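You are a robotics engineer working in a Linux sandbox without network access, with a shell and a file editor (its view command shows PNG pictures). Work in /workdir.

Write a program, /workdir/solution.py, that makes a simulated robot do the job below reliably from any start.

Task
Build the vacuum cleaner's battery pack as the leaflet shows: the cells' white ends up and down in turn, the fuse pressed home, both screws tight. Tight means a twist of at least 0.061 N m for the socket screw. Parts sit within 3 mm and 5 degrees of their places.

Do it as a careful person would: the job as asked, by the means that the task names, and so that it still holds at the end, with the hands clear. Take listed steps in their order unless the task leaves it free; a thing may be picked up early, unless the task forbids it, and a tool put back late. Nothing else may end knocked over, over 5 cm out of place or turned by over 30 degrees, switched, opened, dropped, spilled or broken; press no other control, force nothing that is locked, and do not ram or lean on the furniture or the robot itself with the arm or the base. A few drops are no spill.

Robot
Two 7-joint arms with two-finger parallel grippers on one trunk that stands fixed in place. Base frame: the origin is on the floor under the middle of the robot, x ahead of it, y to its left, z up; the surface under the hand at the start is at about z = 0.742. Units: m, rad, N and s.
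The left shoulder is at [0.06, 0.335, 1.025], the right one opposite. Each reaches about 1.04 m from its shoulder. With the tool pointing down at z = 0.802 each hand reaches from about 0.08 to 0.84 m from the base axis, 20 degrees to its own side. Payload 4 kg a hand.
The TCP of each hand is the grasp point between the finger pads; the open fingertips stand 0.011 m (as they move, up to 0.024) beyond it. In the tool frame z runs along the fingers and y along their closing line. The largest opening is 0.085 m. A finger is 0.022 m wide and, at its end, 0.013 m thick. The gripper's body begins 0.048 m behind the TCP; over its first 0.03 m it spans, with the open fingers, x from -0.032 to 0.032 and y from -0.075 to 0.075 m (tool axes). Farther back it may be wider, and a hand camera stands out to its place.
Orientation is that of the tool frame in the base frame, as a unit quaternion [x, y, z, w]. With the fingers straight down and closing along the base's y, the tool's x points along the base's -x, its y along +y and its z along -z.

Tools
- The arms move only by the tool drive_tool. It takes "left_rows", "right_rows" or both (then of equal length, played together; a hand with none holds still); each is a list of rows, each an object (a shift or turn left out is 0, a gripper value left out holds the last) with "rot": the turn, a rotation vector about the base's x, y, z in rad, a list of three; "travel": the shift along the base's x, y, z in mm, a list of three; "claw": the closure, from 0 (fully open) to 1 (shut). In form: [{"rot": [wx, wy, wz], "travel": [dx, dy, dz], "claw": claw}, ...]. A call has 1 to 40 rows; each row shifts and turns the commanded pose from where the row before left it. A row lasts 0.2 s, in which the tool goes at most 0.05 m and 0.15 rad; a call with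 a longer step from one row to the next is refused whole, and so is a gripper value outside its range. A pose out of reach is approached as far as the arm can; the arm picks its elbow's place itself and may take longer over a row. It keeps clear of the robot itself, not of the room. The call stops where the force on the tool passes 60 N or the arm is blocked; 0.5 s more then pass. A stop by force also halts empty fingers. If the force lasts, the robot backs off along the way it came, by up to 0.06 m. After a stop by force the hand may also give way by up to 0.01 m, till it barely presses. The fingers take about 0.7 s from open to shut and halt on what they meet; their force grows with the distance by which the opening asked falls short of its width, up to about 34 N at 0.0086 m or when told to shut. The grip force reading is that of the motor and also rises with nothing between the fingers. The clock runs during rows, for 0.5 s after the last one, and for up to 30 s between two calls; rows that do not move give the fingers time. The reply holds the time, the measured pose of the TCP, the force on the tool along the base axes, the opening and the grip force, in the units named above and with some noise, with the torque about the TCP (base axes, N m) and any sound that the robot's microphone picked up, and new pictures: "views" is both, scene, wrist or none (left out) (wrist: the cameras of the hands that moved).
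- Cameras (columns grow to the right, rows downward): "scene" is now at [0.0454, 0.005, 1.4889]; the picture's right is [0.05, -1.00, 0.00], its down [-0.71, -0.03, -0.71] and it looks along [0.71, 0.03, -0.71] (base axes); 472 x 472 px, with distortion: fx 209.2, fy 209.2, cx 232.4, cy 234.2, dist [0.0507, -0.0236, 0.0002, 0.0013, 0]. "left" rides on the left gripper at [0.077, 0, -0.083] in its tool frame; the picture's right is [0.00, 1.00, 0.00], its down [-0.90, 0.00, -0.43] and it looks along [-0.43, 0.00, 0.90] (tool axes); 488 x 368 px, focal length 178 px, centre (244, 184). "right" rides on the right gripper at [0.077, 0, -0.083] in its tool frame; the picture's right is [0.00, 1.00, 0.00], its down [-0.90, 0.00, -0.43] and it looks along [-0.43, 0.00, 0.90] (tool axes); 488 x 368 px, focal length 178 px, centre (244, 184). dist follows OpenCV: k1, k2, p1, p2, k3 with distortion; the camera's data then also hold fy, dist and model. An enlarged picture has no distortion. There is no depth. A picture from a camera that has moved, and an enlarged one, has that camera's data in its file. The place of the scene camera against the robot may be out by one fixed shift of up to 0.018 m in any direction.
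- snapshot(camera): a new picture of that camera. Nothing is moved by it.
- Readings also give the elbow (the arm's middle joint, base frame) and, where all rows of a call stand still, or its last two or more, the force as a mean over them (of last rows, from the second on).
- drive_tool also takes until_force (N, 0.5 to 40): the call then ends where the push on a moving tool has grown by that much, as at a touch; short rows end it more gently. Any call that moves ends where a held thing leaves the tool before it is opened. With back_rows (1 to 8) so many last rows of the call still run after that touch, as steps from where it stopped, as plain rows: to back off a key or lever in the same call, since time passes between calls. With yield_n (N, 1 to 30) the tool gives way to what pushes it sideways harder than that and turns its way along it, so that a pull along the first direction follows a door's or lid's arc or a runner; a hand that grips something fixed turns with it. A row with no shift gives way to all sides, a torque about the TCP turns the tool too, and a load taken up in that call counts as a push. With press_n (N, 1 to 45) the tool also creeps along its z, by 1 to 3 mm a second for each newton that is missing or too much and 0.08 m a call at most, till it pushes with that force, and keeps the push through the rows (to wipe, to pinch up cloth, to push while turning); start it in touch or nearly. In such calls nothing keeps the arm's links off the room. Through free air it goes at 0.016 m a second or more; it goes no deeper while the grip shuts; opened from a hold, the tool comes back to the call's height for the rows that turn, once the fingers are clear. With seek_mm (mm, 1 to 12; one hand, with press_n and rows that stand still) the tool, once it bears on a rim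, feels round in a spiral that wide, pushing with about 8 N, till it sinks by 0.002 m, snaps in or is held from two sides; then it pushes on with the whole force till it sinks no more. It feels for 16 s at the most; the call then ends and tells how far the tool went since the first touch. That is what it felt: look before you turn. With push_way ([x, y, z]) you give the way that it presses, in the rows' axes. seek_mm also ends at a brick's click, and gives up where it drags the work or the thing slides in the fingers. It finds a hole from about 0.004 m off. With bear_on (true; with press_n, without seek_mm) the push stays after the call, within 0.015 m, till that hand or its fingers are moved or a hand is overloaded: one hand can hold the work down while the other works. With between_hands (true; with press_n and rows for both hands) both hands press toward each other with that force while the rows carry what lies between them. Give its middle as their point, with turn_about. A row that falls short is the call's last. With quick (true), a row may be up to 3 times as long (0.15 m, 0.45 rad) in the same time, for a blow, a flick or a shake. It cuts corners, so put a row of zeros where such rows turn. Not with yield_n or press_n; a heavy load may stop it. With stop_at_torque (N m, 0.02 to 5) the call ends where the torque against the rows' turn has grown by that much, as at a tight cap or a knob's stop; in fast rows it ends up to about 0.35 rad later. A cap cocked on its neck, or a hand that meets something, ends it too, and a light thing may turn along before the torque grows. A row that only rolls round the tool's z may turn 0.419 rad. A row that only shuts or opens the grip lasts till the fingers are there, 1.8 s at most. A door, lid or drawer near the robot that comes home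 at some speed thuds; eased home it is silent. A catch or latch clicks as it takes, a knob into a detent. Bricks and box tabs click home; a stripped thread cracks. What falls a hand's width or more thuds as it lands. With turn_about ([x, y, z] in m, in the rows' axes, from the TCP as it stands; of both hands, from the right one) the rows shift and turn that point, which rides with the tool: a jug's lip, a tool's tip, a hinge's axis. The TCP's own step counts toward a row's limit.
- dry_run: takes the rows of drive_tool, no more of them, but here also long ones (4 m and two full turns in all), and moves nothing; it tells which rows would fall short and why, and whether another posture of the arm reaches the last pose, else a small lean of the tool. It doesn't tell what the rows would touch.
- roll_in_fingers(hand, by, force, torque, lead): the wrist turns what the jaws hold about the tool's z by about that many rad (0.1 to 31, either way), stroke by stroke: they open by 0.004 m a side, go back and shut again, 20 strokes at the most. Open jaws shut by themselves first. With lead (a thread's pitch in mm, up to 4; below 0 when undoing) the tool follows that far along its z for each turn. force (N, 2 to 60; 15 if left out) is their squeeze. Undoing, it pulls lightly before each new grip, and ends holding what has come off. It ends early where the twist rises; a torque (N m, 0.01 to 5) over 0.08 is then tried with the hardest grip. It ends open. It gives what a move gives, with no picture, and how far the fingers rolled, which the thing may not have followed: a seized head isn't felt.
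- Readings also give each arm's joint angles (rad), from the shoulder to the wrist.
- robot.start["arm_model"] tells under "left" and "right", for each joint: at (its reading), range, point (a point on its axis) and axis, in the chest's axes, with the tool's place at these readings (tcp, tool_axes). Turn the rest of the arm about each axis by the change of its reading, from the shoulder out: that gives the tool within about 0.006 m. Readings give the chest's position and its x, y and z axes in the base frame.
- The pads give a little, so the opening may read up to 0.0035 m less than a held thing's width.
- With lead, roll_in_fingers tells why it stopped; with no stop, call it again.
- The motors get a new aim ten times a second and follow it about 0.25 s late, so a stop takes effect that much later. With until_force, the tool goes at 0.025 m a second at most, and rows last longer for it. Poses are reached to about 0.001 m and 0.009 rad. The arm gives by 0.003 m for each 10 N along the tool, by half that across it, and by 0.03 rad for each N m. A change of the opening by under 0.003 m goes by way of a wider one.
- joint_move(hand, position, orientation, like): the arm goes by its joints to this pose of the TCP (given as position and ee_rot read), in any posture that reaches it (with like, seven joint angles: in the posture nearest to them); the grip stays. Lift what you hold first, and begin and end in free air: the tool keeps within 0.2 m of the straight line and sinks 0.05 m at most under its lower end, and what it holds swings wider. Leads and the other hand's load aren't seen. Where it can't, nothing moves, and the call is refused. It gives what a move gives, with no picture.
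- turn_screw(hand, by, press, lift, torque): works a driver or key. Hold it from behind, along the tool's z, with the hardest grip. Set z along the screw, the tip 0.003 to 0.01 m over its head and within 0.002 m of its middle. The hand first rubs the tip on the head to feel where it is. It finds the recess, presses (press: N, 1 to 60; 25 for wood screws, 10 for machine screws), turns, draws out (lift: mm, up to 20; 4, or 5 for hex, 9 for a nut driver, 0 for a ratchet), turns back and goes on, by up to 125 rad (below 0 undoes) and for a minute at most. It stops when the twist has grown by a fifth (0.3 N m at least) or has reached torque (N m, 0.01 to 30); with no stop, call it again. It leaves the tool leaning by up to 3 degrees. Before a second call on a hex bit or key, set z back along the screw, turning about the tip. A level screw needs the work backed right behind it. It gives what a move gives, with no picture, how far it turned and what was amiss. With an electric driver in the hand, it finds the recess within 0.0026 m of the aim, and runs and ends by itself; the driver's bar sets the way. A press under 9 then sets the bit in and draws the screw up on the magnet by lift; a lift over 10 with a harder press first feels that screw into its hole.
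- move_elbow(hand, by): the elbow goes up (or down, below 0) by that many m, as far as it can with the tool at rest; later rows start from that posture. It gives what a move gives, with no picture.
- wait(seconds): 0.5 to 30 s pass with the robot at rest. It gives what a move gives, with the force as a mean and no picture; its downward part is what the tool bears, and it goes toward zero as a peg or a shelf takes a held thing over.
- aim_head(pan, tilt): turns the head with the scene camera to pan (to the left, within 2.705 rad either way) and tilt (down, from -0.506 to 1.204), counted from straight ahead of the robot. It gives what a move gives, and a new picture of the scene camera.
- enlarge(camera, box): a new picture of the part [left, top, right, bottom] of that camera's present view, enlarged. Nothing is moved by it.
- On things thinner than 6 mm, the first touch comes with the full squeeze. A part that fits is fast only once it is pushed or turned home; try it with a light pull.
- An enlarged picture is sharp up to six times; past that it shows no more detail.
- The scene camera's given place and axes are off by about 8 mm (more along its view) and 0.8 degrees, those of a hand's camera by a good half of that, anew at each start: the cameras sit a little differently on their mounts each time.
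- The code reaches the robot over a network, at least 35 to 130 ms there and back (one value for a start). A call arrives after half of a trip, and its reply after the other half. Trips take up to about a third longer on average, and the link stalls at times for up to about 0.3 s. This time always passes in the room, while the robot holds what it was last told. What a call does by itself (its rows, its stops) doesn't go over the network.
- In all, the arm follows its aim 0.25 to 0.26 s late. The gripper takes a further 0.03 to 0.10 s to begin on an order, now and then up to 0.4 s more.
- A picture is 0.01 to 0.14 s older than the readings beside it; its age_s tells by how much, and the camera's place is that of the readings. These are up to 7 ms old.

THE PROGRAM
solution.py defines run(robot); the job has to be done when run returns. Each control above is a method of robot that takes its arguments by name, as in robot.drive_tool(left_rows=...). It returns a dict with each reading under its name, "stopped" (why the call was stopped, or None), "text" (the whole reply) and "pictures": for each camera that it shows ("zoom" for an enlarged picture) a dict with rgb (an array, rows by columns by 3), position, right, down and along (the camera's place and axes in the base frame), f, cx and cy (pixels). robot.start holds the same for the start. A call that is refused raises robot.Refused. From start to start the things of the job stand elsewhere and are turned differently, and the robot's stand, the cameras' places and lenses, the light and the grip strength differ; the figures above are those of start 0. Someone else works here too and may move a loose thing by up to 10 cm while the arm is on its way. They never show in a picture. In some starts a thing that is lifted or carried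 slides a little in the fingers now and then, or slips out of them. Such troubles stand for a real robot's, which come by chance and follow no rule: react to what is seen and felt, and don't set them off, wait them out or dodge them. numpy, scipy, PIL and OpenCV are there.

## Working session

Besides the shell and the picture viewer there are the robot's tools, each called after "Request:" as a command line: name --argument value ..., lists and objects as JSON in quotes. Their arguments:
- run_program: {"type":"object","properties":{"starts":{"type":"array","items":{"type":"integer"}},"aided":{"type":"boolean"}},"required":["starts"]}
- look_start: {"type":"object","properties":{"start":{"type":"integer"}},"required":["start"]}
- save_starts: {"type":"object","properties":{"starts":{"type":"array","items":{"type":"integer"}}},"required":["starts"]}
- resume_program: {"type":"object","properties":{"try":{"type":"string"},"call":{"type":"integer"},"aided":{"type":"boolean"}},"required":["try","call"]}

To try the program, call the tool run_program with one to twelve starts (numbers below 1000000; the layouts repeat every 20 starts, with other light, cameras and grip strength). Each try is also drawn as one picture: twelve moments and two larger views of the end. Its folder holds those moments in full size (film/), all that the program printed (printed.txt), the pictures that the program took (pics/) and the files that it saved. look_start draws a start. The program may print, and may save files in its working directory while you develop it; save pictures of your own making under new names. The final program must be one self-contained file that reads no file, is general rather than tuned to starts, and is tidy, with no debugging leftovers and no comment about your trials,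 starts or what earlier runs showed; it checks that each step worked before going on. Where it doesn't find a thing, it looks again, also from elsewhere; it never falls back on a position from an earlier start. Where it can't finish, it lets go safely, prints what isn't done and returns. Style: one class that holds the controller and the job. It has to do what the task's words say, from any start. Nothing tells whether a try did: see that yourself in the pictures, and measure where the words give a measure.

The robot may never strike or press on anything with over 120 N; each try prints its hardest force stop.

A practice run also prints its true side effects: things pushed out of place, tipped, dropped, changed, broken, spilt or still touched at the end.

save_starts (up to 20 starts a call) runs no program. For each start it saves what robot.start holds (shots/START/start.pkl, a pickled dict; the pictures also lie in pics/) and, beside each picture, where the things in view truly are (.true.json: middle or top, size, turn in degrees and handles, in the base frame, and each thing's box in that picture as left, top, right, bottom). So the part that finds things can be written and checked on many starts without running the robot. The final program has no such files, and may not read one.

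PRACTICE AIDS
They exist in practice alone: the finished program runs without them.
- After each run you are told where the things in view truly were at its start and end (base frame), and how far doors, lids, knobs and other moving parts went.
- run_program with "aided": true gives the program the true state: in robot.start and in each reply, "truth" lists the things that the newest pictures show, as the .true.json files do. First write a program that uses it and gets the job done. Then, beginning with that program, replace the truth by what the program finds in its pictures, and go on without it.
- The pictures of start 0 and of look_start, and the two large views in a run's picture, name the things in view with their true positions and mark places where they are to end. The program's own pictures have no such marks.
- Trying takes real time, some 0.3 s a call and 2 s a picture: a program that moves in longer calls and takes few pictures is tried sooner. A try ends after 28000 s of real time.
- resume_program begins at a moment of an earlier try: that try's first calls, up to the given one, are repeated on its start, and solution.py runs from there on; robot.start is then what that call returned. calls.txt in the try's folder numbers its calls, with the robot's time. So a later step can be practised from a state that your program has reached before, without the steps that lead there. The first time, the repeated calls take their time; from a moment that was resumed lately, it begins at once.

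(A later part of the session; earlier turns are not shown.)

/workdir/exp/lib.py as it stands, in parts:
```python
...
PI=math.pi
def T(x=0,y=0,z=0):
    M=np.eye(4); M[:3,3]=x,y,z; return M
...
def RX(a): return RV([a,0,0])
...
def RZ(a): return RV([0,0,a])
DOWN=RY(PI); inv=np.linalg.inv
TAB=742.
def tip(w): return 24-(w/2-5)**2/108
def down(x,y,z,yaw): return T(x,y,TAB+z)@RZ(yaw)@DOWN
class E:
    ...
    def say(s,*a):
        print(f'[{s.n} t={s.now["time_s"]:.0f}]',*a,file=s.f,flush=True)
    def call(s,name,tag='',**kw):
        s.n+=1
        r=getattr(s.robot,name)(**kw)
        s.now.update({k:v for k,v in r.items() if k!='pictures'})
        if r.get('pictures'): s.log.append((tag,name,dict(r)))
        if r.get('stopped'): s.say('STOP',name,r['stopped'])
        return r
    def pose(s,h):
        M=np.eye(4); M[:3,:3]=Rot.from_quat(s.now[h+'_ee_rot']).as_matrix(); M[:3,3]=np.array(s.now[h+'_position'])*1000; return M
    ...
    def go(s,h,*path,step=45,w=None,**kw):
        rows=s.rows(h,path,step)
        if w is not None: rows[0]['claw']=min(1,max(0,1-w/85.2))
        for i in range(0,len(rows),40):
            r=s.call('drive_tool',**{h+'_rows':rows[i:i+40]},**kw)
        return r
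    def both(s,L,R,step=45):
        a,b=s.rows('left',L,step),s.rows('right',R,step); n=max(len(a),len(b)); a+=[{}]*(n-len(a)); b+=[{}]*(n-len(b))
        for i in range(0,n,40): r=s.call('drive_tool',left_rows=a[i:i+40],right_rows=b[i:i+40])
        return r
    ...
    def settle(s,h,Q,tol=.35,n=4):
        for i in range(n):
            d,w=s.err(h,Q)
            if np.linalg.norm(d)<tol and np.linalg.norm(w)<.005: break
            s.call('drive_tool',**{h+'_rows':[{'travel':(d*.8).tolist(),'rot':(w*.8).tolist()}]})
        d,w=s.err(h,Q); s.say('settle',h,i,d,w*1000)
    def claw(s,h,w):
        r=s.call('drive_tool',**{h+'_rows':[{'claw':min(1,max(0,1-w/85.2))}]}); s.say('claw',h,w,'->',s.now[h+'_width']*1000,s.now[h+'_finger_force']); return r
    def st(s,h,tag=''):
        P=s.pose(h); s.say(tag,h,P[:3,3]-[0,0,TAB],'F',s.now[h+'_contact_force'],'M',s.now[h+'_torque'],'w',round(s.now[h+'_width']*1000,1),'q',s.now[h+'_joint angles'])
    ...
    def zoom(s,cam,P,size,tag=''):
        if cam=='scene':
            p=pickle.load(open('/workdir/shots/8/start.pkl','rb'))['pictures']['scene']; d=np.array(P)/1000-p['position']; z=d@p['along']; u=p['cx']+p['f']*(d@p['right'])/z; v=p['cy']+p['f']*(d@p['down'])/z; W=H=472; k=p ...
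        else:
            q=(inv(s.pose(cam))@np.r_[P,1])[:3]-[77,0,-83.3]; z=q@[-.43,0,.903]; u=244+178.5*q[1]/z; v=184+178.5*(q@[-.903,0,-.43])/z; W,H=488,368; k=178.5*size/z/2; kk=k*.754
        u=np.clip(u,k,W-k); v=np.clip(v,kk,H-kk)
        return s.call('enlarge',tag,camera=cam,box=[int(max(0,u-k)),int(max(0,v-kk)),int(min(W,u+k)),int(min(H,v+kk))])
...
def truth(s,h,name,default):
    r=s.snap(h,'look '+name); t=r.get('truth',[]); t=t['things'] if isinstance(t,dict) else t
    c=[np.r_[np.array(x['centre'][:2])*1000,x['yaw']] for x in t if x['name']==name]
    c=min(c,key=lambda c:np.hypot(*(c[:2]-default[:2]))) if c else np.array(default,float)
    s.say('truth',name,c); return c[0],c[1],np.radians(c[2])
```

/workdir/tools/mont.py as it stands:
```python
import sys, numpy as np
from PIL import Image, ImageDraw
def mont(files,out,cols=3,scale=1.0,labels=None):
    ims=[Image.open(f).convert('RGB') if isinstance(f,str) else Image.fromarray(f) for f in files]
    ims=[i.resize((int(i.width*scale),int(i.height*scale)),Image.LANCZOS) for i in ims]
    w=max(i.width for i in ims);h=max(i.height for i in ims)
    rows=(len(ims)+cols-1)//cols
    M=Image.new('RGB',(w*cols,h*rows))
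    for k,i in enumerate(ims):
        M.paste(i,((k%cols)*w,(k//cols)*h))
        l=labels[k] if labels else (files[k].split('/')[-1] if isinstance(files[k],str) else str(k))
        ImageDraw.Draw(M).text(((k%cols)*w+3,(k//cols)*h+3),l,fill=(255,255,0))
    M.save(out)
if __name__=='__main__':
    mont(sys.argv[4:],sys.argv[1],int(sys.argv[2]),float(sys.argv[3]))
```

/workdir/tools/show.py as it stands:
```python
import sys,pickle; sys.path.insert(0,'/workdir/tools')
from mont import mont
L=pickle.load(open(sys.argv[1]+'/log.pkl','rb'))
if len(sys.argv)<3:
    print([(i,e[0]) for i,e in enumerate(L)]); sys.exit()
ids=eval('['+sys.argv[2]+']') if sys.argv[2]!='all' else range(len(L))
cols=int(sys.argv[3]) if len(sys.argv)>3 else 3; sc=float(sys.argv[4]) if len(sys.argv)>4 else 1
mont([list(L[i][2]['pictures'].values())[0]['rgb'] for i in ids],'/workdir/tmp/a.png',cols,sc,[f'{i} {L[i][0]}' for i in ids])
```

```bash
cd /workdir; d=$(ls -d runs/* | tail -1); cat $d/out.txt | sed 's/ q \[.*//' | grep -v "settle\|claw" | cut -c1-320; python tools/show.py $d
```

```text
[5 t=37] truth pack cell [ 478. -152.  -90.]
[11 t=42] at cell right [ 467.  -151.4   33.5] F [-0.3, 0.5, 1.2] M [0.01, 0.0, 0.01] w 21.8
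[12 t=43] grip right [ 466.8 -151.8   33.5] F [0.3, 0.5, 0.2] M [0.02, 0.03, -0.01] w 17.8
[18 t=51] A right [ 480.4 -100.1  169.5] F [0.4, -0.3, -0.6] M [-0.02, 0.03, 0.03] w 17.8
[18 t=51] B left [481.1  -0.3 239.3] F [0.1, 0.1, -0.3] M [-0.02, -0.01, 0.01] w 37.9
[28 t=57] both left [480.1 -50.8 189.9] F [-0.6, 0.1, 0.3] M [0.02, 0.0, -0.01] w 17.6
[29 t=58] B only left [480.2 -50.8 189.6] F [-0.1, -0.5, 0.1] M [0.02, -0.02, 0.01] w 17.6
[43 t=71] above left [496.  107.2  89.6] F [1.1, 0.1, 0.0] M [0.0, -0.01, 0.0] w 17.6
[44 t=73] STOP drive_tool stopped in row 9 (left hand): the force on the tool changed by as much as was asked; the commanded pose now lies on the row's line, as far along as the tool got
[44 t=73] touch left [494.5 107.8  76.7] F [-0.2, 1.6, -0.5] M [0.02, -0.01, -0.02] w 17.6
[49 t=76] truth pack cell [ 478. -185.  -90.]
[55 t=81] at cell right [ 468.3 -184.6   33.6] F [-1.3, 0.6, 0.3] M [-0.01, -0.03, 0.0] w 21.6
[56 t=82] grip right [ 468.3 -184.5   33.8] F [-0.1, 0.5, 0.1] M [0.02, 0.01, 0.0] w 17.8
[62 t=90] A right [480.  -99.6 169.4] F [-0.2, -0.3, -0.6] M [0.0, -0.03, -0.05] w 17.8
[62 t=90] B left [479.3   0.2 240.3] F [-0.3, -0.1, -0.1] M [0.02, 0.03, -0.03] w 31.1
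[69 t=96] both left [480.  -51.5 187.9] F [0.4, 0.0, 0.0] M [-0.03, -0.02, -0.03] w 17.5
[70 t=97] B only left [480.1 -51.6 187.8] F [0.1, 0.1, -0.3] M [0.03, 0.05, -0.01] w 17.5
[83 t=110] above left [495.2  66.3  89.9] F [-0.1, -0.1, -0.9] M [-0.03, -0.02, 0.03] w 17.5
[84 t=112] STOP drive_tool stopped in row 11 (left hand): the force on the tool changed by as much as was asked; the commanded pose now lies on the row's line, as far along as the tool got
[84 t=112] touch left [494.9  65.7  76.1] F [-0.1, -0.8, 0.8] M [-0.01, -0.02, 0.0] w 17.5
[89 t=116] truth pack cell [ 478. -218.  -90.]
[95 t=121] at cell right [ 466.6 -218.1   34.5] F [0.1, 0.6, 0.1] M [0.01, -0.01, -0.01] w 21.7
[96 t=122] grip right [ 466.9 -217.9   34.7] F [0.6, 0.0, 0.8] M [0.02, 0.04, 0.02] w 17.7
[102 t=129] A right [ 480.2 -100.8  169.1] F [0.3, 0.0, 0.2] M [-0.03, -0.03, -0.02] w 17.7
[102 t=129] B left [479.8  -0.8 239.8] F [0.0, 0.8, -0.5] M [0.0, 0.02, -0.02] w 29.6
[109 t=136] both left [479.4 -50.9 189.7] F [2.6, -0.9, 1.2] M [-0.03, -0.05, 0.06] w 17.8
[110 t=136] B only left [478.7 -51.1 189.4] F [-0.1, 0.1, 0.0] M [0.02, -0.01, -0.02] w 17.8
[123 t=149] above left [494.4  22.4  89.7] F [0.4, 0.5, -0.6] M [0.0, -0.03, 0.0] w 17.8
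[124 t=152] STOP drive_tool stopped in row 10 (left hand): the force on the tool changed by as much as was asked; the commanded pose now lies on the row's line, as far along as the tool got
[124 t=152] touch left [495.4  21.8  76.8] F [0.1, -0.4, 0.6] M [-0.01, 0.02, -0.03] w 17.8
[129 t=155] truth pack cell [ 478. -251.  -90.]
[135 t=160] at cell right [ 488.1 -250.5   33.7] F [-0.1, 1.0, 1.1] M [-0.01, 0.01, 0.0] w 21.5
[136 t=161] grip right [ 488.1 -250.7   34. ] F [-0.7, -1.0, 0.5] M [-0.01, 0.02, -0.01] w 17.7
[142 t=169] A right [479.9 -99.9 170.1] F [0.4, -0.9, -0.3] M [-0.03, 0.02, -0.05] w 17.7
[142 t=169] B left [481.5  -2.1 238.8] F [-0.3, 0.5, 0.5] M [0.01, 0.02, 0.01] w 29.3
[151 t=174] both left [479.9 -51.1 189.5] F [0.8, -0.1, 0.7] M [0.01, 0.0, -0.02] w 17.7
[152 t=175] B only left [479.7 -51.2 190. ] F [1.0, -0.4, 0.4] M [-0.01, 0.02, 0.0] w 17.7
[165 t=187] above left [494.5  85.7  90.3] F [-0.6, 0.0, 0.1] M [0.01, 0.02, -0.02] w 17.7
[166 t=189] STOP drive_tool stopped in row 10 (left hand): the force on the tool changed by as much as was asked; the commanded pose now lies on the row's line, as far along as the tool got
[166 t=189] touch left [495.7  86.5  77.1] F [-0.3, 0.5, 0.0] M [0.0, 0.0, 0.04] w 17.7
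[171 t=193] truth pack cell [ 479. -284.  -90.]
[177 t=198] at cell right [ 489.5 -283.7   34. ] F [-0.3, -0.1, -0.1] M [-0.03, -0.02, -0.01] w 21.6
[178 t=199] grip right [ 489.  -283.7   34.1] F [-0.2, 0.1, 0.3] M [-0.01, 0.01, 0.01] w 17.6
[184 t=206] A right [ 479.1 -100.2  170.4] F [0.4, 0.1, 0.3] M [0.0, -0.04, -0.01] w 17.6
[184 t=206] B left [479.4  -1.1 238.7] F [-1.0, -0.2, 0.3] M [0.03, 0.0, 0.01] w 30.7
[191 t=213] both left [479.3 -50.8 188.7] F [-1.5, 0.3, 0.0] M [-0.02, 0.01, 0.02] w 17.9
[192 t=214] B only left [479.4 -50.8 188.5] F [0.1, -0.2, 0.5] M [0.0, 0.02, 0.05] w 17.9
[205 t=226] above left [495.1  43.8  90.2] F [0.4, 0.3, -0.5] M [0.02, 0.02, 0.02] w 17.9
[206 t=229] STOP drive_tool stopped in row 11 (left hand): the force on the tool changed by as much as was asked; the commanded pose now lies on the row's line, as far along as the tool got
[206 t=229] touch left [494.5  44.8  76.5] F [0.8, 0.1, -0.7] M [0.04, 0.0, -0.01] w 17.9
[211 t=233] truth pack cell [ 479. -317.  -90.]
[217 t=239] at cell right [ 489.7 -316.8   33.5] F [0.5, 0.8, -0.1] M [-0.03, 0.01, -0.01] w 21.6
[218 t=240] grip right [ 489.6 -316.8   33.6] F [0.1, -0.5, 0.0] M [0.0, 0.0, 0.0] w 17.3
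[221 t=246] A right [480.8 -99.5 170.2] F [0.2, -0.1, 0.1] M [0.02, 0.0, -0.01] w 17.3
[221 t=246] B left [479.8   0.3 241.3] F [-0.5, 1.0, -0.7] M [0.0, 0.02, -0.01] w 29.9
[226 t=250] both left [480.7 -50.1 190.2] F [0.4, 0.1, -0.4] M [-0.02, 0.03, -0.01] w 17.5
[227 t=251] B only left [480.6 -50.2 190.1] F [0.2, 0.1, -0.6] M [-0.02, -0.01, -0.02] w 17.5
[239 t=263] above left [494.8   2.7  88.9] F [1.0, 0.1, -0.3] M [0.01, 0.02, 0.01] w 17.5
[240 t=266] STOP drive_tool stopped in row 10 (left hand): the force on the tool changed by as much as was asked; the commanded pose now lies on the row's line, as far along as the tool got
[240 t=266] touch left [494.6   2.9  77.3] F [0.0, -0.4, -0.7] M [0.02, 0.01, 0.02] w 17.5
[243 t=268] UPPER
[245 t=269] truth upper cell carrier [ 402.   28. -116.]
[253 t=276] grip left [402.1  27.9  26.3] F [-0.7, -0.7, 0.8] M [0.02, 0.0, 0.01] w 24.7
[265 t=287] above left [495.3  55.1 102.5] F [-0.5, 0.3, -0.8] M [0.02, 0.01, 0.02] w 24.7
[266 t=289] STOP drive_tool stopped in row 7 (left hand): the force on the tool changed by as much as was asked; the commanded pose now lies on the row's line, as far along as the tool got
[266 t=289] touch left [495.9  54.2  97.5] F [0.6, 0.2, 1.1] M [-0.03, 0.0, 0.04] w 24.7
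[267 t=306] seek left [498.8  55.2  97. ] F [-0.9, 0.3, 6.9] M [-0.07, 0.12, 0.03] w 24.7
[267 t=306] time_s: 305.7
left_position: [0.4988, 0.0552, 0.839]
left_ee_rot: [0.711, 0.703, -0.004, 0.003]
left_contact_force: [-0.9, 0.3, 6.9]
left_mean force: [-0.46, 0.14, 7.67]
left_torque: [-0.07, 0.12, 0.03]
left_width: 0.0247
left_finger_force: 24.8
left_joint angles: [0.929, 0.768, 0.639, 1.564, -0.532, 0.986, -1.684]
left_elbow: [0.2414, 0.0987, 1.3259]
right_position: [0.4777, -0.1998, 0.9419]
righ
[270 t=308] BOARD
[272 t=314] truth protection board [501. 288.  96.]
[283 t=323] grip left [501.4 273.9  26.2] F [0.3, 0.0, 0.4] M [0.01, 0.01, -0.01] w 12.1
[295 t=338] above left [494.5  69.9 112.2] F [0.2, -0.1, 0.4] M [0.01, 0.05, -0.03] w 12.1
[296 t=340] STOP drive_tool stopped in row 4 (left hand): the force on the tool changed by as much as was asked; the commanded pose now lies on the row's line, as far along as the tool got
[296 t=340] touch left [496.1  69.7 111.8] F [0.1, -0.3, 0.7] M [-0.02, 0.0, 0.02] w 12.1
[(0, 'look pack cell'), (1, 'handover'), (2, 'B view'), (3, 'A view'), (4, 'cell in B'), (5, 'cell in B from A'), (6, 'cell placed'), (7, 'look pack cell'), (8, 'cell in B'), (9, 'cell placed'), (10, 'look pack cell'), (11, 'cell in B'), (12, 'cell placed'), (13, 'look pack cell'), (14, 'handover'), (15, 'B view'), (16, 'A view'), (17, 'cell in B'), (18, 'cell in B from A'), (19, 'cell placed'), (20, 'look pack cell'), (21, 'cell in B'), (22, 'cell placed'), (23, 'look pack cell'), (24, 'cell in B'), (25, 'cell placed'), (26, 'look upper cell carrier'), (27, 'upper in hand'), (28, 'upper placed'), (29, 'look protection board'), (30, 'board in hand'), (31, 'board placed')]
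```

```bash
cd /workdir && python tools/show.py runs/012_start8 1,2,3,4,5,14,18,6,25,27,28,30,31 5 0.66
```

```text
(no output)
```

View /workdir/tmp/a.png

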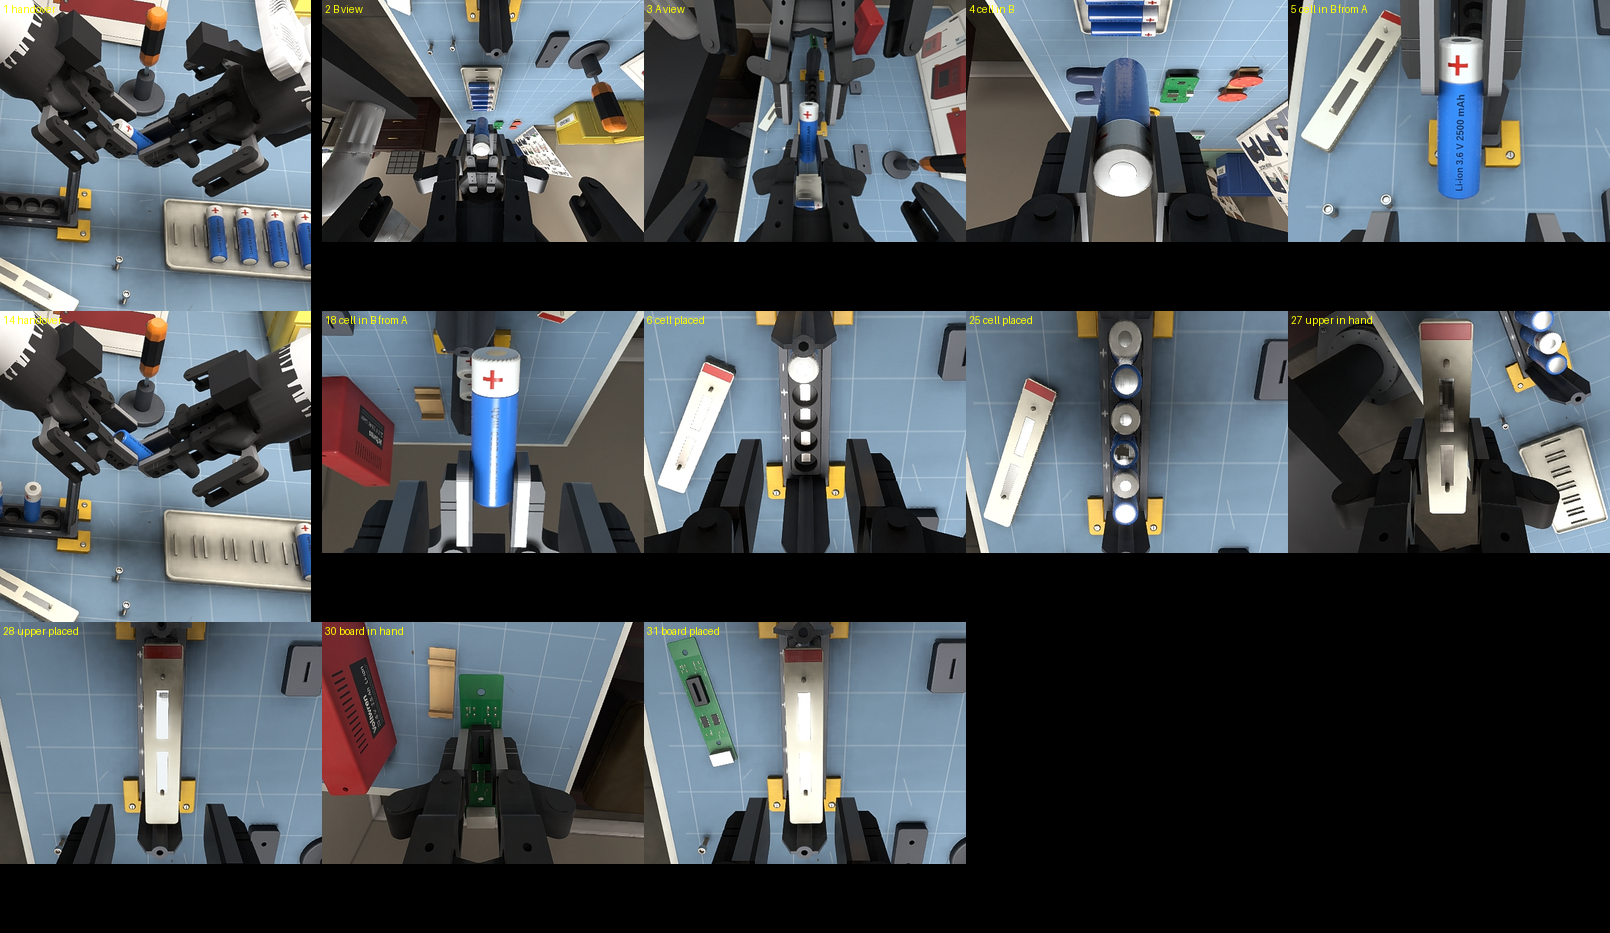

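```bash
cd /workdir && python -c "
import pickle
L=pickle.load(open('runs/012_start8/log.pkl','rb'))
for i in (25,27,28,29,30,31):
    t=L[i][2]['truth']; t=t['things'] if isinstance(t,dict) else t
    for x in t:
        if x['name'] in('upper cell carrier','protection board','lower cell carrier') or (i in (25,) and x['name']=='pack cell'): print(i,{k:v for k,v in x.items() if k!='box'})
"; tail -22 runs/012_start8/out.txt | cut -c1-200; ls runs/012_start8/film; python tools/show.py runs/012_start8 28,30,31 3 1.1
```

```text
25 {'name': 'lower cell carrier', 'centre': [0.495, 0.055, 0.752], 'size': [0.13, 0.025, 0.013], 'yaw': -90.0, 'tilt': 0, 'foot_top_z': [0.746, 0.759]}
25 {'name': 'pack cell', 'centre': [0.495, 0.108, 0.781], 'size': [0.018, 0.018, 0.065], 'yaw': 0.0, 'tilt': 0, 'foot_top_z': [0.748, 0.813]}
25 {'name': 'pack cell', 'centre': [0.495, 0.065, 0.781], 'size': [0.018, 0.018, 0.065], 'yaw': -1.0, 'tilt': 0, 'foot_top_z': [0.748, 0.813]}
25 {'name': 'pack cell', 'centre': [0.495, 0.023, 0.781], 'size': [0.018, 0.018, 0.065], 'yaw': 1.0, 'tilt': 0, 'foot_top_z': [0.748, 0.813]}
25 {'name': 'pack cell', 'centre': [0.495, 0.087, 0.781], 'size': [0.018, 0.018, 0.065], 'yaw': 180.0, 'tilt': 180, 'foot_top_z': [0.748, 0.813]}
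25 {'name': 'pack cell', 'centre': [0.494, 0.044, 0.781], 'size': [0.018, 0.018, 0.065], 'yaw': -180.0, 'tilt': 180, 'foot_top_z': [0.748, 0.813]}
25 {'name': 'pack cell', 'centre': [0.495, 0.002, 0.781], 'size': [0.018, 0.018, 0.065], 'yaw': 180.0, 'tilt': 180, 'foot_top_z': [0.748, 0.813]}
25 {'name': 'upper cell carrier', 'centre': [0.402, 0.028, 0.75], 'size': [0.13, 0.025, 0.017], 'yaw': -116.0, 'tilt': 0, 'foot_top_z': [0.742, 0.759]}
25 {'name': 'protection board', 'centre': [0.501, 0.288, 0.747], 'size': [0.112, 0.024, 0.01], 'yaw': 96.0, 'tilt': 0, 'foot_top_z': [0.742, 0.752]}
27 {'name': 'lower cell carrier', 'centre': [0.495, 0.055, 0.752], 'size': [0.13, 0.025, 0.013], 'yaw': -90.0, 'tilt': 0, 'foot_top_z': [0.746, 0.759]}
27 {'name': 'upper cell carrier', 'centre': [0.402, 0.028, 0.892], 'size': [0.13, 0.025, 0.017], 'yaw': -116.0, 'tilt': 0, 'foot_top_z': [0.883, 0.9]}
27 {'name': 'protection board', 'centre': [0.501, 0.288, 0.747], 'size': [0.112, 0.024, 0.01], 'yaw': 96.0, 'tilt': 0, 'foot_top_z': [0.742, 0.752]}
28 {'name': 'lower cell carrier', 'centre': [0.496, 0.055, 0.752], 'size': [0.13, 0.025, 0.013], 'yaw': -90.0, 'tilt': 0, 'foot_top_z': [0.746, 0.759]}
28 {'name': 'upper cell carrier', 'centre': [0.497, 0.054, 0.815], 'size': [0.13, 0.025, 0.017], 'yaw': -90.0, 'tilt': 0, 'foot_top_z': [0.806, 0.823]}
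28 {'name': 'protection board', 'centre': [0.501, 0.288, 0.747], 'size': [0.112, 0.024, 0.01], 'yaw': 96.0, 'tilt': 0, 'foot_top_z': [0.742, 0.752]}
29 {'name': 'lower cell carrier', 'centre': [0.496, 0.055, 0.752], 'size': [0.13, 0.025, 0.013], 'yaw': -90.0, 'tilt': 0, 'foot_top_z': [0.746, 0.759]}
29 {'name': 'upper cell carrier', 'centre': [0.497, 0.054, 0.815], 'size': [0.13, 0.025, 0.017], 'yaw': -90.0, 'tilt': 0, 'foot_top_z': [0.806, 0.823]}
29 {'name': 'protection board', 'centre': [0.501, 0.288, 0.747], 'size': [0.112, 0.024, 0.01], 'yaw': 96.0, 'tilt': 0, 'foot_top_z': [0.742, 0.752]}
30 {'name': 'lower cell carrier', 'centre': [0.496, 0.055, 0.752], 'size': [0.13, 0.025, 0.013], 'yaw': -90.0, 'tilt': 0, 'foot_top_z': [0.746, 0.759]}
30 {'name': 'upper cell carrier', 'centre': [0.497, 0.054, 0.815], 'size': [0.13, 0.025, 0.017], 'yaw': -90.0, 'tilt': 0, 'foot_top_z': [0.806, 0.823]}
30 {'name': 'protection board', 'centre': [0.502, 0.288, 0.888], 'size': [0.112, 0.024, 0.01], 'yaw': 95.0, 'tilt': 0, 'foot_top_z': [0.883, 0.893]}
31 {'name': 'lower cell carrier', 'centre': [0.496, 0.054, 0.752], 'size': [0.13, 0.025, 0.013], 'yaw': -90.0, 'tilt': 0, 'foot_top_z': [0.746, 0.759]}
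31 {'name': 'upper cell carrier', 'centre': [0.496, 0.054, 0.815], 'size': [0.13, 0.025, 0.017], 'yaw': -89.0, 'tilt': 0, 'foot_top_z': [0.806, 0.823]}
31 {'name': 'protection board', 'centre': [0.409, 0.062, 0.747], 'size': [0.112, 0.024, 0.01], 'yaw': -77.0, 'tilt': 0, 'foot_top_z': [0.742, 0.752]}
left_contact_force: [-0.9, 0.3, 6.9]
left_mean force: [-0.46, 0.14, 7.67]
left_torque: [-0.07, 0.12, 0.03]
left_width: 0.0247
left_finger_force: 24.8
left_joint angles: [0.929, 0.768, 0.639, 1.564, -0.532, 0.986, -1.684]
left_elbow: [0.2414, 0.0987, 1.3259]
right_position: [0.4777, -0.1998, 0.9419]
righ
[268 t=307] claw left 38 -> 38.0 0.1
[270 t=308] BOARD
[272 t=314] truth protection board [501. 288.  96.]
[277 t=318] settle left 3 [-0.4  0.2 -0.3] [1.2 4.3 5.7]
[282 t=322] settle left 3 [ 1.2 -0.5  0.5] [-1.5  1.3  1.5]
[283 t=323] claw left 0 -> 12.1 24.9
[283 t=323] grip left [501.4 273.9  26.2] F [0.3, 0.0, 0.4] M [0.01, 0.01, -0.01] w 12.1 q [0.119, 0.717, -0.005, 1.85, 0.005, 0.579, 1.342]
[290 t=334] settle left 3 [ 0.3 -0.6  1.1] [-2.8  5.7  7.1]
[295 t=338] settle left 3 [ 0.5 -0.2  0.4] [-5.7 -5.7 -1.4]
[295 t=338] above left [494.5  69.9 112.2] F [0.2, -0.1, 0.4] M [0.01, 0.05, -0.03] w 12.1 q [0.955, 0.744, 0.702, 1.583, -0.534, 1.023, -1.669]
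[296 t=340] STOP drive_tool stopped in row 4 (left hand): the force on the tool changed by as much as was asked; the commanded pose now lies on the row's line, as far along as the tool got
[296 t=340] touch left [496.1  69.7 111.8] F [0.1, -0.3, 0.7] M [-0.02, 0.0, 0.02] w 12.1 q [0.949, 0.745, 0.698, 1.581, -0.538, 1.019, -1.663]
[297 t=341] claw left 26 -> 25.7 0.0
00_24s.png
01_42s.png
02_64s.png
03_81s.png
04_97s.png
05_115s.png
06_143s.png
07_170s.png
08_200s.png
09_235s.png
10_306s.png
11_342s.png
```

View /workdir/tmp/a.png

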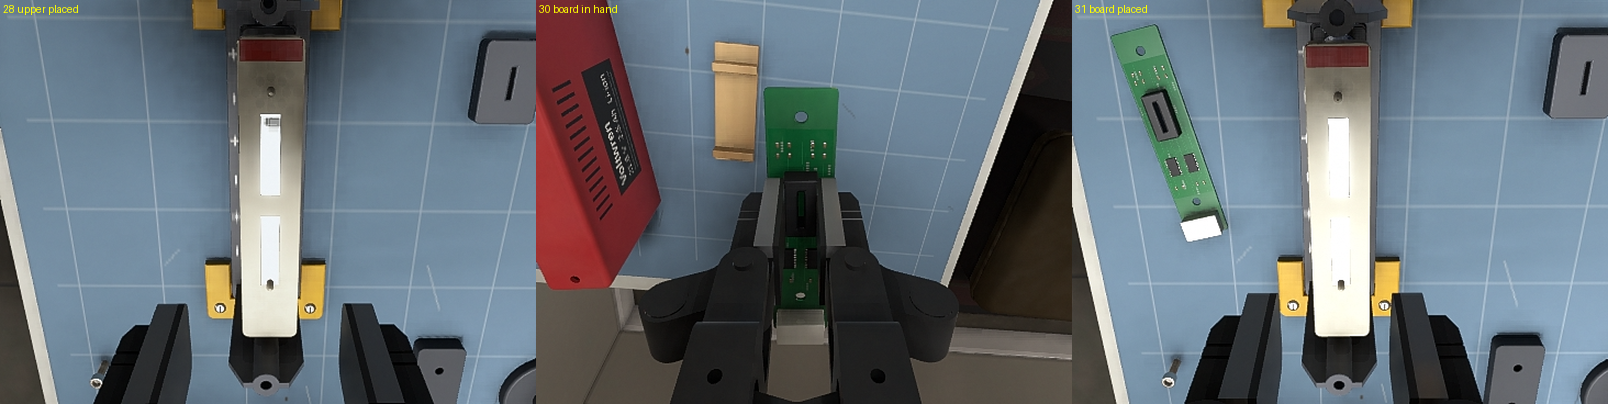

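```bash
cd /workdir && sed -n 286,294p runs/012_start8/calls.txt; cat >> exp/lib.py <<'EOF'
def tr(s,h,*names,size=200,at=None):
    r=s.zoom(h,(s.pose(h)@[0,0,25,1])[:3] if at is None else at,size,'tr'); t=r.get('truth',[]); t=t['things'] if isinstance(t,dict) else t
    for x in t:
        if x['name'] in names: s.say('   ',len(s.log)-1,x['name'],x['centre'],x['yaw'],x['tilt'],x['foot_top_z'])
def creep(s,h,n,F=5,step=1.5):
    for i in range(n):
        s.call('drive_tool',**{h+'_rows':[{'travel':[0,0,-step]}]}); s.st(h,'creep')
        if s.now[h+'_contact_force'][2]>F: break
EOF
cat > exp/e3.py <<'EOF'
def main(s):
    L,R='left','right'; BX,BY=495,55
    s.st(L,'start'); tr(s,L,'upper cell carrier')
    creep(s,L,12); tr(s,L,'upper cell carrier','pack cell')
    s.claw(L,38); s.go(L,T(z=90)@s.pose(L)); tr(s,L,'upper cell carrier',at=[BX,BY,TAB+70])
    s.say('BOARD')
    s.go(L,down(501,288,180,PI),down(501,288,180,PI/2)); x,y,a=truth(s,L,'protection board',[501,288,96])
    G=down(x-14.7*np.cos(a),y-14.7*np.sin(a),2.6+tip(12),a)
    s.go(L,T(z=25)@G,w=24); s.settle(L,T(z=25)@G,tol=.6); s.go(L,G,step=10); s.settle(L,G); s.claw(L,0); s.st(L,'grip')
    s.go(L,T(z=140)@G); tr(s,L,'protection board')
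    P=down(BX,BY+14.7,86+2.6+tip(12),1.5*PI)
    s.go(L,down(BX,BY+100,170,PI),T(z=55)@P,T(z=15)@P); s.settle(L,T(z=15)@P,tol=.6); tr(s,L,'protection board'); s.go(L,P,step=8); s.settle(L,P); s.st(L,'above'); tr(s,L,'protection board')
    creep(s,L,12,3); tr(s,L,'protection board','upper cell carrier')
    s.claw(L,26); s.go(L,T(z=90)@P); tr(s,L,'protection board','upper cell carrier',at=[BX,BY,TAB+70])
    s.say('FUSE')
    s.go(L,down(676,189,180,PI)); x,y,a=truth(s,L,'pack fuse',[676,189,62])
    F=T(x,y,TAB+2.5)@RZ(a)@RX(PI/2)     # z toward the top, x along the length
    G=down(*(F@[0,0,-9,1])[:2],0.8+tip(19),a+PI/2)
    s.go(L,T(z=20)@G,w=30); s.settle(L,T(z=20)@G,tol=.6); s.go(L,G,step=10); s.settle(L,G); s.st(L,'at'); s.claw(L,0); s.st(L,'grip')
    C=inv(s.pose(L))@F; C[1,3]=0; s.say(C)
    s.go(L,T(z=150)@G); tr(s,L,'pack fuse',size=60)
    H=T(480,0,TAB+200)
    A=H@RX(-PI/4)@RZ(PI/2)@DOWN
    if (A@C)[2,2]<0: A=A@RZ(PI)
    Bo=RX(PI/4)@RZ(-PI)@DOWN
    B=T(*(A@C@[0,0,9-6+tip(5),1])[:3])@Bo
    s.go(L,down(500,100,220,PI)); s.both([A],[B@T(z=-70)]); s.settle(L,A,tol=1); s.st(L,'A')
    B=T(*(s.pose(L)@C@[0,0,9-6+tip(5),1])[:3])@Bo
    s.go(R,B@T(z=-20),w=16); s.settle(R,B@T(z=-20),tol=.6); s.zoom(R,(s.pose(L)@C)[:3,3],60,'B sees'); s.go(R,B,step=8); s.settle(R,B); s.st(R,'B')
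    s.zoom(R,(s.pose(L)@C)[:3,3],60,'B sees'); s.zoom(L,(s.pose(L)@C)[:3,3],60,'A sees')
    s.claw(R,0); s.st(R,'both'); s.claw(L,34); s.st(R,'B only')
    s.go(L,A@T(z=-60)); tr(s,R,'pack fuse',size=60); s.zoom(L,(s.pose(R)@[0,0,28,1])[:3],60,'A sees')
    P=down(BX,BY+14.7,87+18-6+tip(5),-PI/2)
    s.both([down(500,300,220,PI)],[down(BX,BY-30,220,-PI/2)]); s.go(R,T(z=15)@P); s.settle(R,T(z=15)@P,tol=.6); s.go(R,P,step=8); s.settle(R,P); s.st(R,'above'); tr(s,R,'pack fuse','protection board',size=80)
    creep(s,R,16,20,1.2); tr(s,R,'pack fuse','protection board',size=80)
    s.go(R,T(z=3)@s.pose(R)); s.claw(R,18); s.go(R,T(z=60)@P); tr(s,R,'pack fuse','protection board','upper cell carrier',at=[BX,BY,TAB+80],size=150)
    s.go(R,down(BX,-200,250,-PI/2))
    s.say('HOOD')
    s.go(L,down(640,309,220,PI/2)); x,y,a=truth(s,L,'pack hood',[643,309,-81]); a+=PI
    G=down(x,y,89-22+tip(40),a)
    s.go(L,T(z=45)@G,w=58); s.settle(L,T(z=45)@G,tol=.6); s.go(L,G,step=15); s.settle(L,G); s.claw(L,0); s.st(L,'grip')
    s.go(L,T(z=125)@G); tr(s,L,'pack hood',size=260)
    P=down(BX,BY,102+89-22+tip(40),PI/2)
    s.go(L,T(z=20)@P); s.go(L,P,step=8); s.settle(L,P); s.st(L,'above'); tr(s,L,'pack hood',size=260)
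    creep(s,L,26,6,4); tr(s,L,'pack hood',size=260)
    s.claw(L,58); s.go(L,T(z=20)@P); tr(s,L,'pack hood','pack base',at=[BX,BY,TAB+99],size=260)
EOF
cat exp/lib.py exp/e3.py > solution.py; python tools/mock.py 8
```

```text
286 283.6 s drive_tool
287 284.4 s drive_tool
288 285.1 s drive_tool
289 286.0 s drive_tool
290 286.7 s drive_tool
291 288.6 s drive_tool
292 305.7 s drive_tool
293 307.1 s drive_tool
294 308.2 s drive_tool
mock ok
```

Request:
resume_program --try "runs/012_start8" --call 290 --aided true

```text
start 8: the program ran to its end; ended at 422 s after 165 calls; force stops 0; side effects: none; picture: runs/013_start8/film.png
truly, at the start (base frame, m): lower cell carrier middle [0.393, 0.296, 0.748], turned -91.0 degrees; pack cell middle [0.478, -0.152, 0.755], turned -90.0 degrees; pack cell middle [0.478, -0.185, 0.755], turned -90.0 degrees; pack cell middle [0.478, -0.218, 0.755], turned -90.0 degrees; pack cell middle [0.478, -0.251, 0.755], turned -90.0 degrees; pack cell middle [0.479, -0.284, 0.755], turned -90.0 degrees; pack cell middle [0.479, -0.317, 0.755], turned -90.0 degrees; upper cell carrier middle [0.402, 0.028, 0.75], turned -116.0 degrees; protection board middle [0.501, 0.288, 0.747], turned 96.0 degrees; pack hood middle [0.643, 0.309, 0.787], turned -81.0 degrees; pack fuse middle [0.676, 0.189, 0.744], turned 62.0 degrees; socket screw middle [0.392, -0.083, 0.752], turned 54.0 degrees; socket screw middle [0.432, -0.076, 0.752], turned 46.0 degrees; board rest middle [0.55, 0.295, 0.748], turned -90.0 degrees; pack base middle [0.495, 0.062, 0.79], turned -90.0 degrees; fuse block middle [0.615, 0.095, 0.747], turned -90.0 degrees
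truly, at the end (base frame, m): pack hood middle [0.496, 0.055, 0.797], turned -90.0 degrees; socket screw middle [0.392, -0.083, 0.752], turned 54.0 degrees; socket screw middle [0.432, -0.076, 0.752], turned 46.0 degrees; pack base middle [0.495, 0.062, 0.79], turned -90.0 degrees; fuse block middle [0.615, 0.095, 0.747], turned -90.0 degrees; new cell tray middle [0.478, -0.234, 0.747], turned -90.0 degrees; hex screwdriver middle [0.682, -0.105, 0.823], turned -77.0 degrees; screw block middle [0.605, -0.095, 0.748], turned -90.0 degrees; screwdriver stand middle [0.683, -0.106, 0.765], turned -77.0 degrees; board rest middle [0.55, 0.295, 0.748], turned -90.0 degrees; rubber contact sheet middle [0.65, -0.49, 0.755], turned -90.0 degrees; leaflet middle [0.896, 0.063, 0.875], turned -98.0 degrees; game pad board middle [0.56, -0.54, 0.758], turned -90.0 degrees; game pad back shell middle [0.446, -0.545, 0.753], turned -90.0 degrees; rubber sheet rest middle [0.65, -0.53, 0.748], turned -90.0 degrees
```

```bash
cd /workdir; d=$(ls -d runs/* | tail -1); cat $d/out.txt | sed 's/ q \[.*//' | grep -v "settle" | cut -c1-220; python tools/show.py $d
```

```text
[0 t=282] start left [495.4  55.1 106.7] F [-0.3, 1.7, 0.2] M [0.03, 0.0, 0.0] w 24.7
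[1 t=282]     0 upper cell carrier [0.495, 0.055, 0.826] -90.0 0 [0.818, 0.835]
[2 t=283] creep left [495.3  55.6 105.3] F [0.7, -0.2, 0.3] M [0.01, 0.05, 0.0] w 24.7
[3 t=284] creep left [495.2  55.5 104.1] F [-0.2, -0.4, -0.7] M [-0.01, 0.0, -0.01] w 24.7
[4 t=285] creep left [495.5  55.  102.6] F [0.6, 0.5, -0.3] M [-0.01, -0.01, -0.01] w 24.7
[5 t=285] creep left [495.7  55.1 102.1] F [0.0, -0.3, 1.1] M [0.05, 0.0, -0.01] w 24.7
[6 t=286] creep left [496.   54.5 102.1] F [-0.3, 0.7, 5.0] M [0.03, 0.01, 0.03] w 24.7
[7 t=287] creep left [495.9  54.8 101.9] F [-0.6, 0.5, 5.5] M [0.05, 0.04, -0.01] w 24.7
[8 t=287]     1 pack cell [0.494, 0.109, 0.781] 0.0 0 [0.748, 0.813]
[8 t=287]     1 pack cell [0.495, 0.066, 0.781] 0.0 0 [0.748, 0.813]
[8 t=287]     1 pack cell [0.495, 0.024, 0.781] 0.0 0 [0.748, 0.813]
[8 t=287]     1 pack cell [0.495, 0.088, 0.781] 180.0 180 [0.748, 0.813]
[8 t=287]     1 pack cell [0.494, 0.045, 0.781] -180.0 180 [0.748, 0.813]
[8 t=287]     1 pack cell [0.494, 0.004, 0.781] -180.0 180 [0.748, 0.813]
[8 t=287]     1 upper cell carrier [0.496, 0.055, 0.822] -90.0 0 [0.813, 0.83]
[9 t=288] claw left 38 -> 37.6 0.1
[11 t=289]     2 upper cell carrier [0.496, 0.055, 0.822] -90.0 0 [0.813, 0.83]
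[11 t=289] BOARD
[13 t=295] truth protection board [501. 288.  96.]
[24 t=304] claw left 0 -> 12.3 24.5
[24 t=304] grip left [502.7 273.   26.9] F [0.3, 1.2, 0.6] M [-0.02, -0.01, -0.01] w 12.3
[26 t=306]     4 protection board [0.502, 0.289, 0.885] 95.0 0 [0.879, 0.89]
[32 t=314]     5 protection board [0.495, 0.055, 0.848] -90.0 0 [0.842, 0.853]
[37 t=318] above left [495.1  69.4 111.4] F [-1.2, 0.6, -0.4] M [0.0, -0.02, 0.02] w 12.3
[38 t=318]     6 protection board [0.495, 0.055, 0.831] -91.0 0 [0.826, 0.836]
[39 t=319] creep left [494.7  69.6 110.6] F [0.3, -0.2, -0.1] M [-0.01, -0.03, 0.03] w 12.3
[40 t=320] creep left [495.8  69.9 109.4] F [0.2, -0.5, 0.5] M [-0.02, 0.02, 0.02] w 12.3
[41 t=320] creep left [495.7  69.9 108.2] F [-0.6, 0.2, 0.2] M [0.04, -0.01, -0.02] w 12.3
[42 t=321] creep left [495.4  69.9 107.9] F [-0.6, -0.4, 3.6] M [0.11, -0.02, 0.0] w 12.3
[43 t=321]     7 upper cell carrier [0.494, 0.056, 0.815] -90.0 0 [0.806, 0.824]
[43 t=321]     7 protection board [0.495, 0.055, 0.828] -91.0 0 [0.823, 0.833]
[44 t=322] claw left 26 -> 26.200000000000003 0.3
[46 t=323]     8 upper cell carrier [0.494, 0.056, 0.815] -90.0 0 [0.806, 0.823]
[46 t=323]     8 protection board [0.494, 0.056, 0.821] -90.0 0 [0.816, 0.826]
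[46 t=323] FUSE
[48 t=326] truth pack fuse [676. 189.  62.]
[56 t=333] at left [667.6 192.9  25.2] F [-0.1, -0.1, -0.2] M [0.0, 0.01, -0.01] w 30.0
[57 t=334] claw left 0 -> 18.9 24.9
[57 t=334] grip left [667.6 192.9  25.2] F [0.1, -0.3, -0.6] M [0.01, 0.0, 0.06] w 18.9
[57 t=334] [[-0.  -0.   1.   9.5]
 [-1.  -0.  -0.   0. ]
 [ 0.  -1.  -0.  22.6]
 [ 0.   0.   0.   1. ]]
[59 t=335]     10 pack fuse [0.677, 0.189, 0.893] 62.0 90 [0.89, 0.895]
[64 t=342] A left [479.9   0.3 200.3] F [-0.2, -0.3, -0.4] M [-0.01, 0.01, 0.0] w 18.9
[75 t=351] B right [480.2 -40.7 210.4] F [-1.0, -0.2, -0.7] M [0.01, -0.05, -0.06] w 15.9
[78 t=352] claw right 0 -> 4.8999999999999995 22.1
[78 t=352] both right [481.1 -41.2 210.4] F [0.1, -0.6, -0.4] M [-0.03, -0.04, -0.09] w 4.9
[79 t=353] claw left 34 -> 34.1 0.1
[79 t=353] B only right [481.  -40.9 210.7] F [0.2, 0.1, -0.2] M [0.0, 0.01, 0.02] w 4.9
[81 t=354]     14 pack fuse [0.48, -0.022, 0.934] 0.0 44 [0.925, 0.942]
[92 t=364] above right [495.3  69.8 122.3] F [-0.1, -0.2, 0.5] M [0.01, -0.02, 0.0] w 4.9
[93 t=364]     16 protection board [0.494, 0.056, 0.821] -90.0 0 [0.816, 0.826]
[93 t=364]     16 pack fuse [0.495, 0.069, 0.837] 90.0 1 [0.828, 0.847]
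[94 t=365] creep right [494.5  69.6 121.6] F [0.4, -0.5, 0.6] M [0.01, 0.01, 0.02] w 4.9
[95 t=366] creep right [494.8  69.7 120.7] F [-0.8, 0.0, -1.2] M [-0.02, 0.01, -0.01] w 4.9
[96 t=367] creep right [494.7  69.8 119.6] F [0.2, -0.4, 0.6] M [0.01, 0.02, -0.01] w 4.9
[97 t=367] creep right [494.7  69.8 118.7] F [0.4, 0.3, -0.1] M [-0.05, 0.0, 0.03] w 4.9
[98 t=368] creep right [494.7  70.2 117.5] F [0.7, 0.7, 3.0] M [0.01, -0.01, 0.01] w 4.9
[99 t=369] creep right [494.8  70.3 117.1] F [-0.6, -0.7, 3.6] M [0.0, -0.01, 0.01] w 4.9
[100 t=370] creep right [494.9  70.2 116.3] F [0.1, 0.5, 3.9] M [0.03, -0.01, 0.01] w 4.9
[101 t=370] creep right [495.1  70.2 116. ] F [-0.8, 1.1, 5.7] M [0.02, 0.0, 0.0] w 4.9
[102 t=371] creep right [495.4  70.2 115.4] F [-0.1, 0.7, 5.4] M [-0.01, 0.01, 0.03] w 4.9
[103 t=372] creep right [495.5  70.2 115. ] F [-0.5, 0.1, 6.6] M [-0.06, 0.03, 0.01] w 4.9
[104 t=373] creep right [494.8  69.9 113.2] F [-0.4, 0.4, 5.3] M [0.04, -0.01, -0.01] w 4.9
[105 t=373] creep right [494.9  69.7 112.5] F [0.2, -0.1, 6.8] M [-0.01, 0.03, 0.0] w 4.9
[106 t=374] creep right [494.9  69.7 112.4] F [1.1, 1.0, 8.3] M [-0.02, 0.0, 0.0] w 4.9
[107 t=375] creep right [495.   69.7 112.3] F [-1.0, -0.8, 9.4] M [0.01, 0.03, 0.0] w 4.9
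[108 t=376] creep right [495.2  69.9 112.2] F [-0.6, -1.2, 10.5] M [-0.04, 0.01, 0.0] w 4.9
[109 t=376] creep right [495.5  70.2 112.2] F [-0.5, -1.0, 12.1] M [0.03, 0.02, 0.0] w 4.9
[110 t=376]     17 protection board [0.496, 0.056, 0.821] -90.0 1 [0.816, 0.826]
[110 t=376]     17 pack fuse [0.496, 0.069, 0.827] 90.0 1 [0.818, 0.836]
[112 t=379] claw right 18 -> 17.8 0.1
[114 t=380]     18 upper cell carrier [0.495, 0.056, 0.815] -90.0 0 [0.806, 0.823]
[114 t=380]     18 protection board [0.495, 0.056, 0.821] -90.0 0 [0.816, 0.826]
[114 t=380]     18 pack fuse [0.495, 0.069, 0.828] 90.0 0 [0.819, 0.837]
[115 t=382] HOOD
[117 t=384] truth pack hood [643. 309. -81.]
[127 t=394] claw left 0 -> 39.300000000000004 24.9
[127 t=394] grip left [643.2 309.1  89.1] F [-0.7, 0.1, 0.4] M [-0.06, -0.02, 0.0] w 39.3
[129 t=395]     20 pack hood [0.642, 0.309, 0.912] -81.0 0 [0.867, 0.956]
[135 t=401] above left [494.5  54.1 190.7] F [-0.6, 0.4, -1.1] M [-0.01, 0.02, -0.02] w 39.3
[136 t=401]     21 pack hood [0.494, 0.055, 0.888] -90.0 0 [0.843, 0.933]
[137 t=402] creep left [494.4  54.1 186.8] F [1.1, 0.2, -1.6] M [-0.02, 0.05, -0.01] w 39.3
[138 t=402] creep left [494.2  54.4 183.1] F [0.6, -0.6, -1.9] M [0.0, -0.02, 0.01] w 39.3
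[139 t=403] creep left [494.3  54.4 178.5] F [0.0, -0.1, -1.0] M [0.0, -0.03, 0.01] w 39.3
[140 t=404] creep left [494.5  54.3 174.8] F [-0.3, 1.6, -1.6] M [0.02, 0.01, 0.01] w 39.3
[141 t=405] creep left [494.9  54.4 171.4] F [0.7, 0.5, -0.4] M [0.0, -0.05, -0.05] w 39.3
[142 t=405] creep left [494.8  54.4 167.5] F [1.3, 0.1, -0.3] M [0.02, -0.07, -0.05] w 39.3
[143 t=406] creep left [494.5  54.3 162.9] F [0.5, -1.0, -1.8] M [0.03, -0.02, -0.04] w 39.3
[144 t=407] creep left [494.6  54.6 159.5] F [0.0, 0.0, -1.0] M [0.01, -0.04, -0.03] w 39.3
[145 t=408] creep left [494.6  54.3 155.6] F [0.3, -0.3, -0.6] M [0.04, -0.02, 0.01] w 39.3
[146 t=408] creep left [494.8  54.2 152.1] F [0.1, 1.4, -1.7] M [-0.01, 0.04, -0.01] w 39.3
[147 t=409] creep left [495.1  54.2 147.7] F [0.0, -0.3, -1.7] M [0.01, -0.02, 0.0] w 39.3
[148 t=410] creep left [494.9  54.2 144. ] F [0.4, 0.2, -1.0] M [0.0, -0.01, -0.02] w 39.3
[149 t=410] creep left [495.2  54.3 139.9] F [0.1, 0.1, -0.5] M [-0.02, 0.03, 0.01] w 39.3
[150 t=411] creep left [495.1  54.4 135.4] F [-0.3, -0.3, -1.6] M [0.0, -0.01, 0.0] w 39.3
[151 t=412] creep left [495.3  54.3 131.3] F [-0.3, -0.3, -1.6] M [0.01, -0.02, -0.01] w 39.3
[152 t=413] creep left [494.9  54.5 126.9] F [-0.1, 0.2, -1.6] M [0.02, -0.02, 0.0] w 39.3
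[153 t=414] creep left [495.2  54.3 123.4] F [0.6, -0.3, -1.6] M [0.02, -0.02, -0.02] w 39.3
[154 t=414] creep left [495.   54.5 119. ] F [-0.2, 0.2, -0.9] M [0.01, -0.02, 0.03] w 39.3
[155 t=415] creep left [495.1  54.6 115.9] F [0.2, -0.2, -0.6] M [0.02, -0.05, 0.0] w 39.3
[156 t=416] creep left [495.   54.2 111.7] F [-0.3, -0.4, -1.8] M [-0.02, 0.0, 0.01] w 39.3
[157 t=417] creep left [494.8  54.3 107.7] F [-0.1, -0.1, -1.8] M [0.02, 0.02, -0.03] w 39.3
[158 t=417] creep left [494.9  54.4 103.7] F [-0.1, 0.0, -0.8] M [0.0, -0.01, 0.02] w 39.3
[159 t=418] creep left [495.4  54.6 100.1] F [0.0, -0.2, -1.5] M [0.02, 0.07, 0.0] w 39.3
[160 t=419] creep left [495.9  54.2  99.1] F [-2.2, 1.1, 4.4] M [0.03, 0.2, 0.03] w 39.3
[161 t=420] creep left [496.1  54.2  99. ] F [-3.2, 2.2, 11.4] M [0.06, 0.36, -0.01] w 39.3
[162 t=420]     22 pack hood [0.496, 0.055, 0.797] -90.0 0 [0.752, 0.841]
[163 t=421] claw left 58 -> 58.1 0.1
[165 t=422]     23 pack hood [0.496, 0.055, 0.797] -90.0 0 [0.752, 0.841]
[165 t=422]     23 pack base [0.495, 0.062, 0.79] -90.0 0 [0.742, 0.839]
[(0, 'tr'), (1, 'tr'), (2, 'tr'), (3, 'look protection board'), (4, 'tr'), (5, 'tr'), (6, 'tr'), (7, 'tr'), (8, 'tr'), (9, 'look pack fuse'), (10, 'tr'), (11, 'B sees'), (12, 'B sees'), (13, 'A sees'), (14, 'tr'), (15, 'A sees'), (16, 'tr'), (17, 'tr'), (18, 'tr'), (19, 'look pack hood'), (20, 'tr'), (21, 'tr'), (22, 'tr'), (23, 'tr')]
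```

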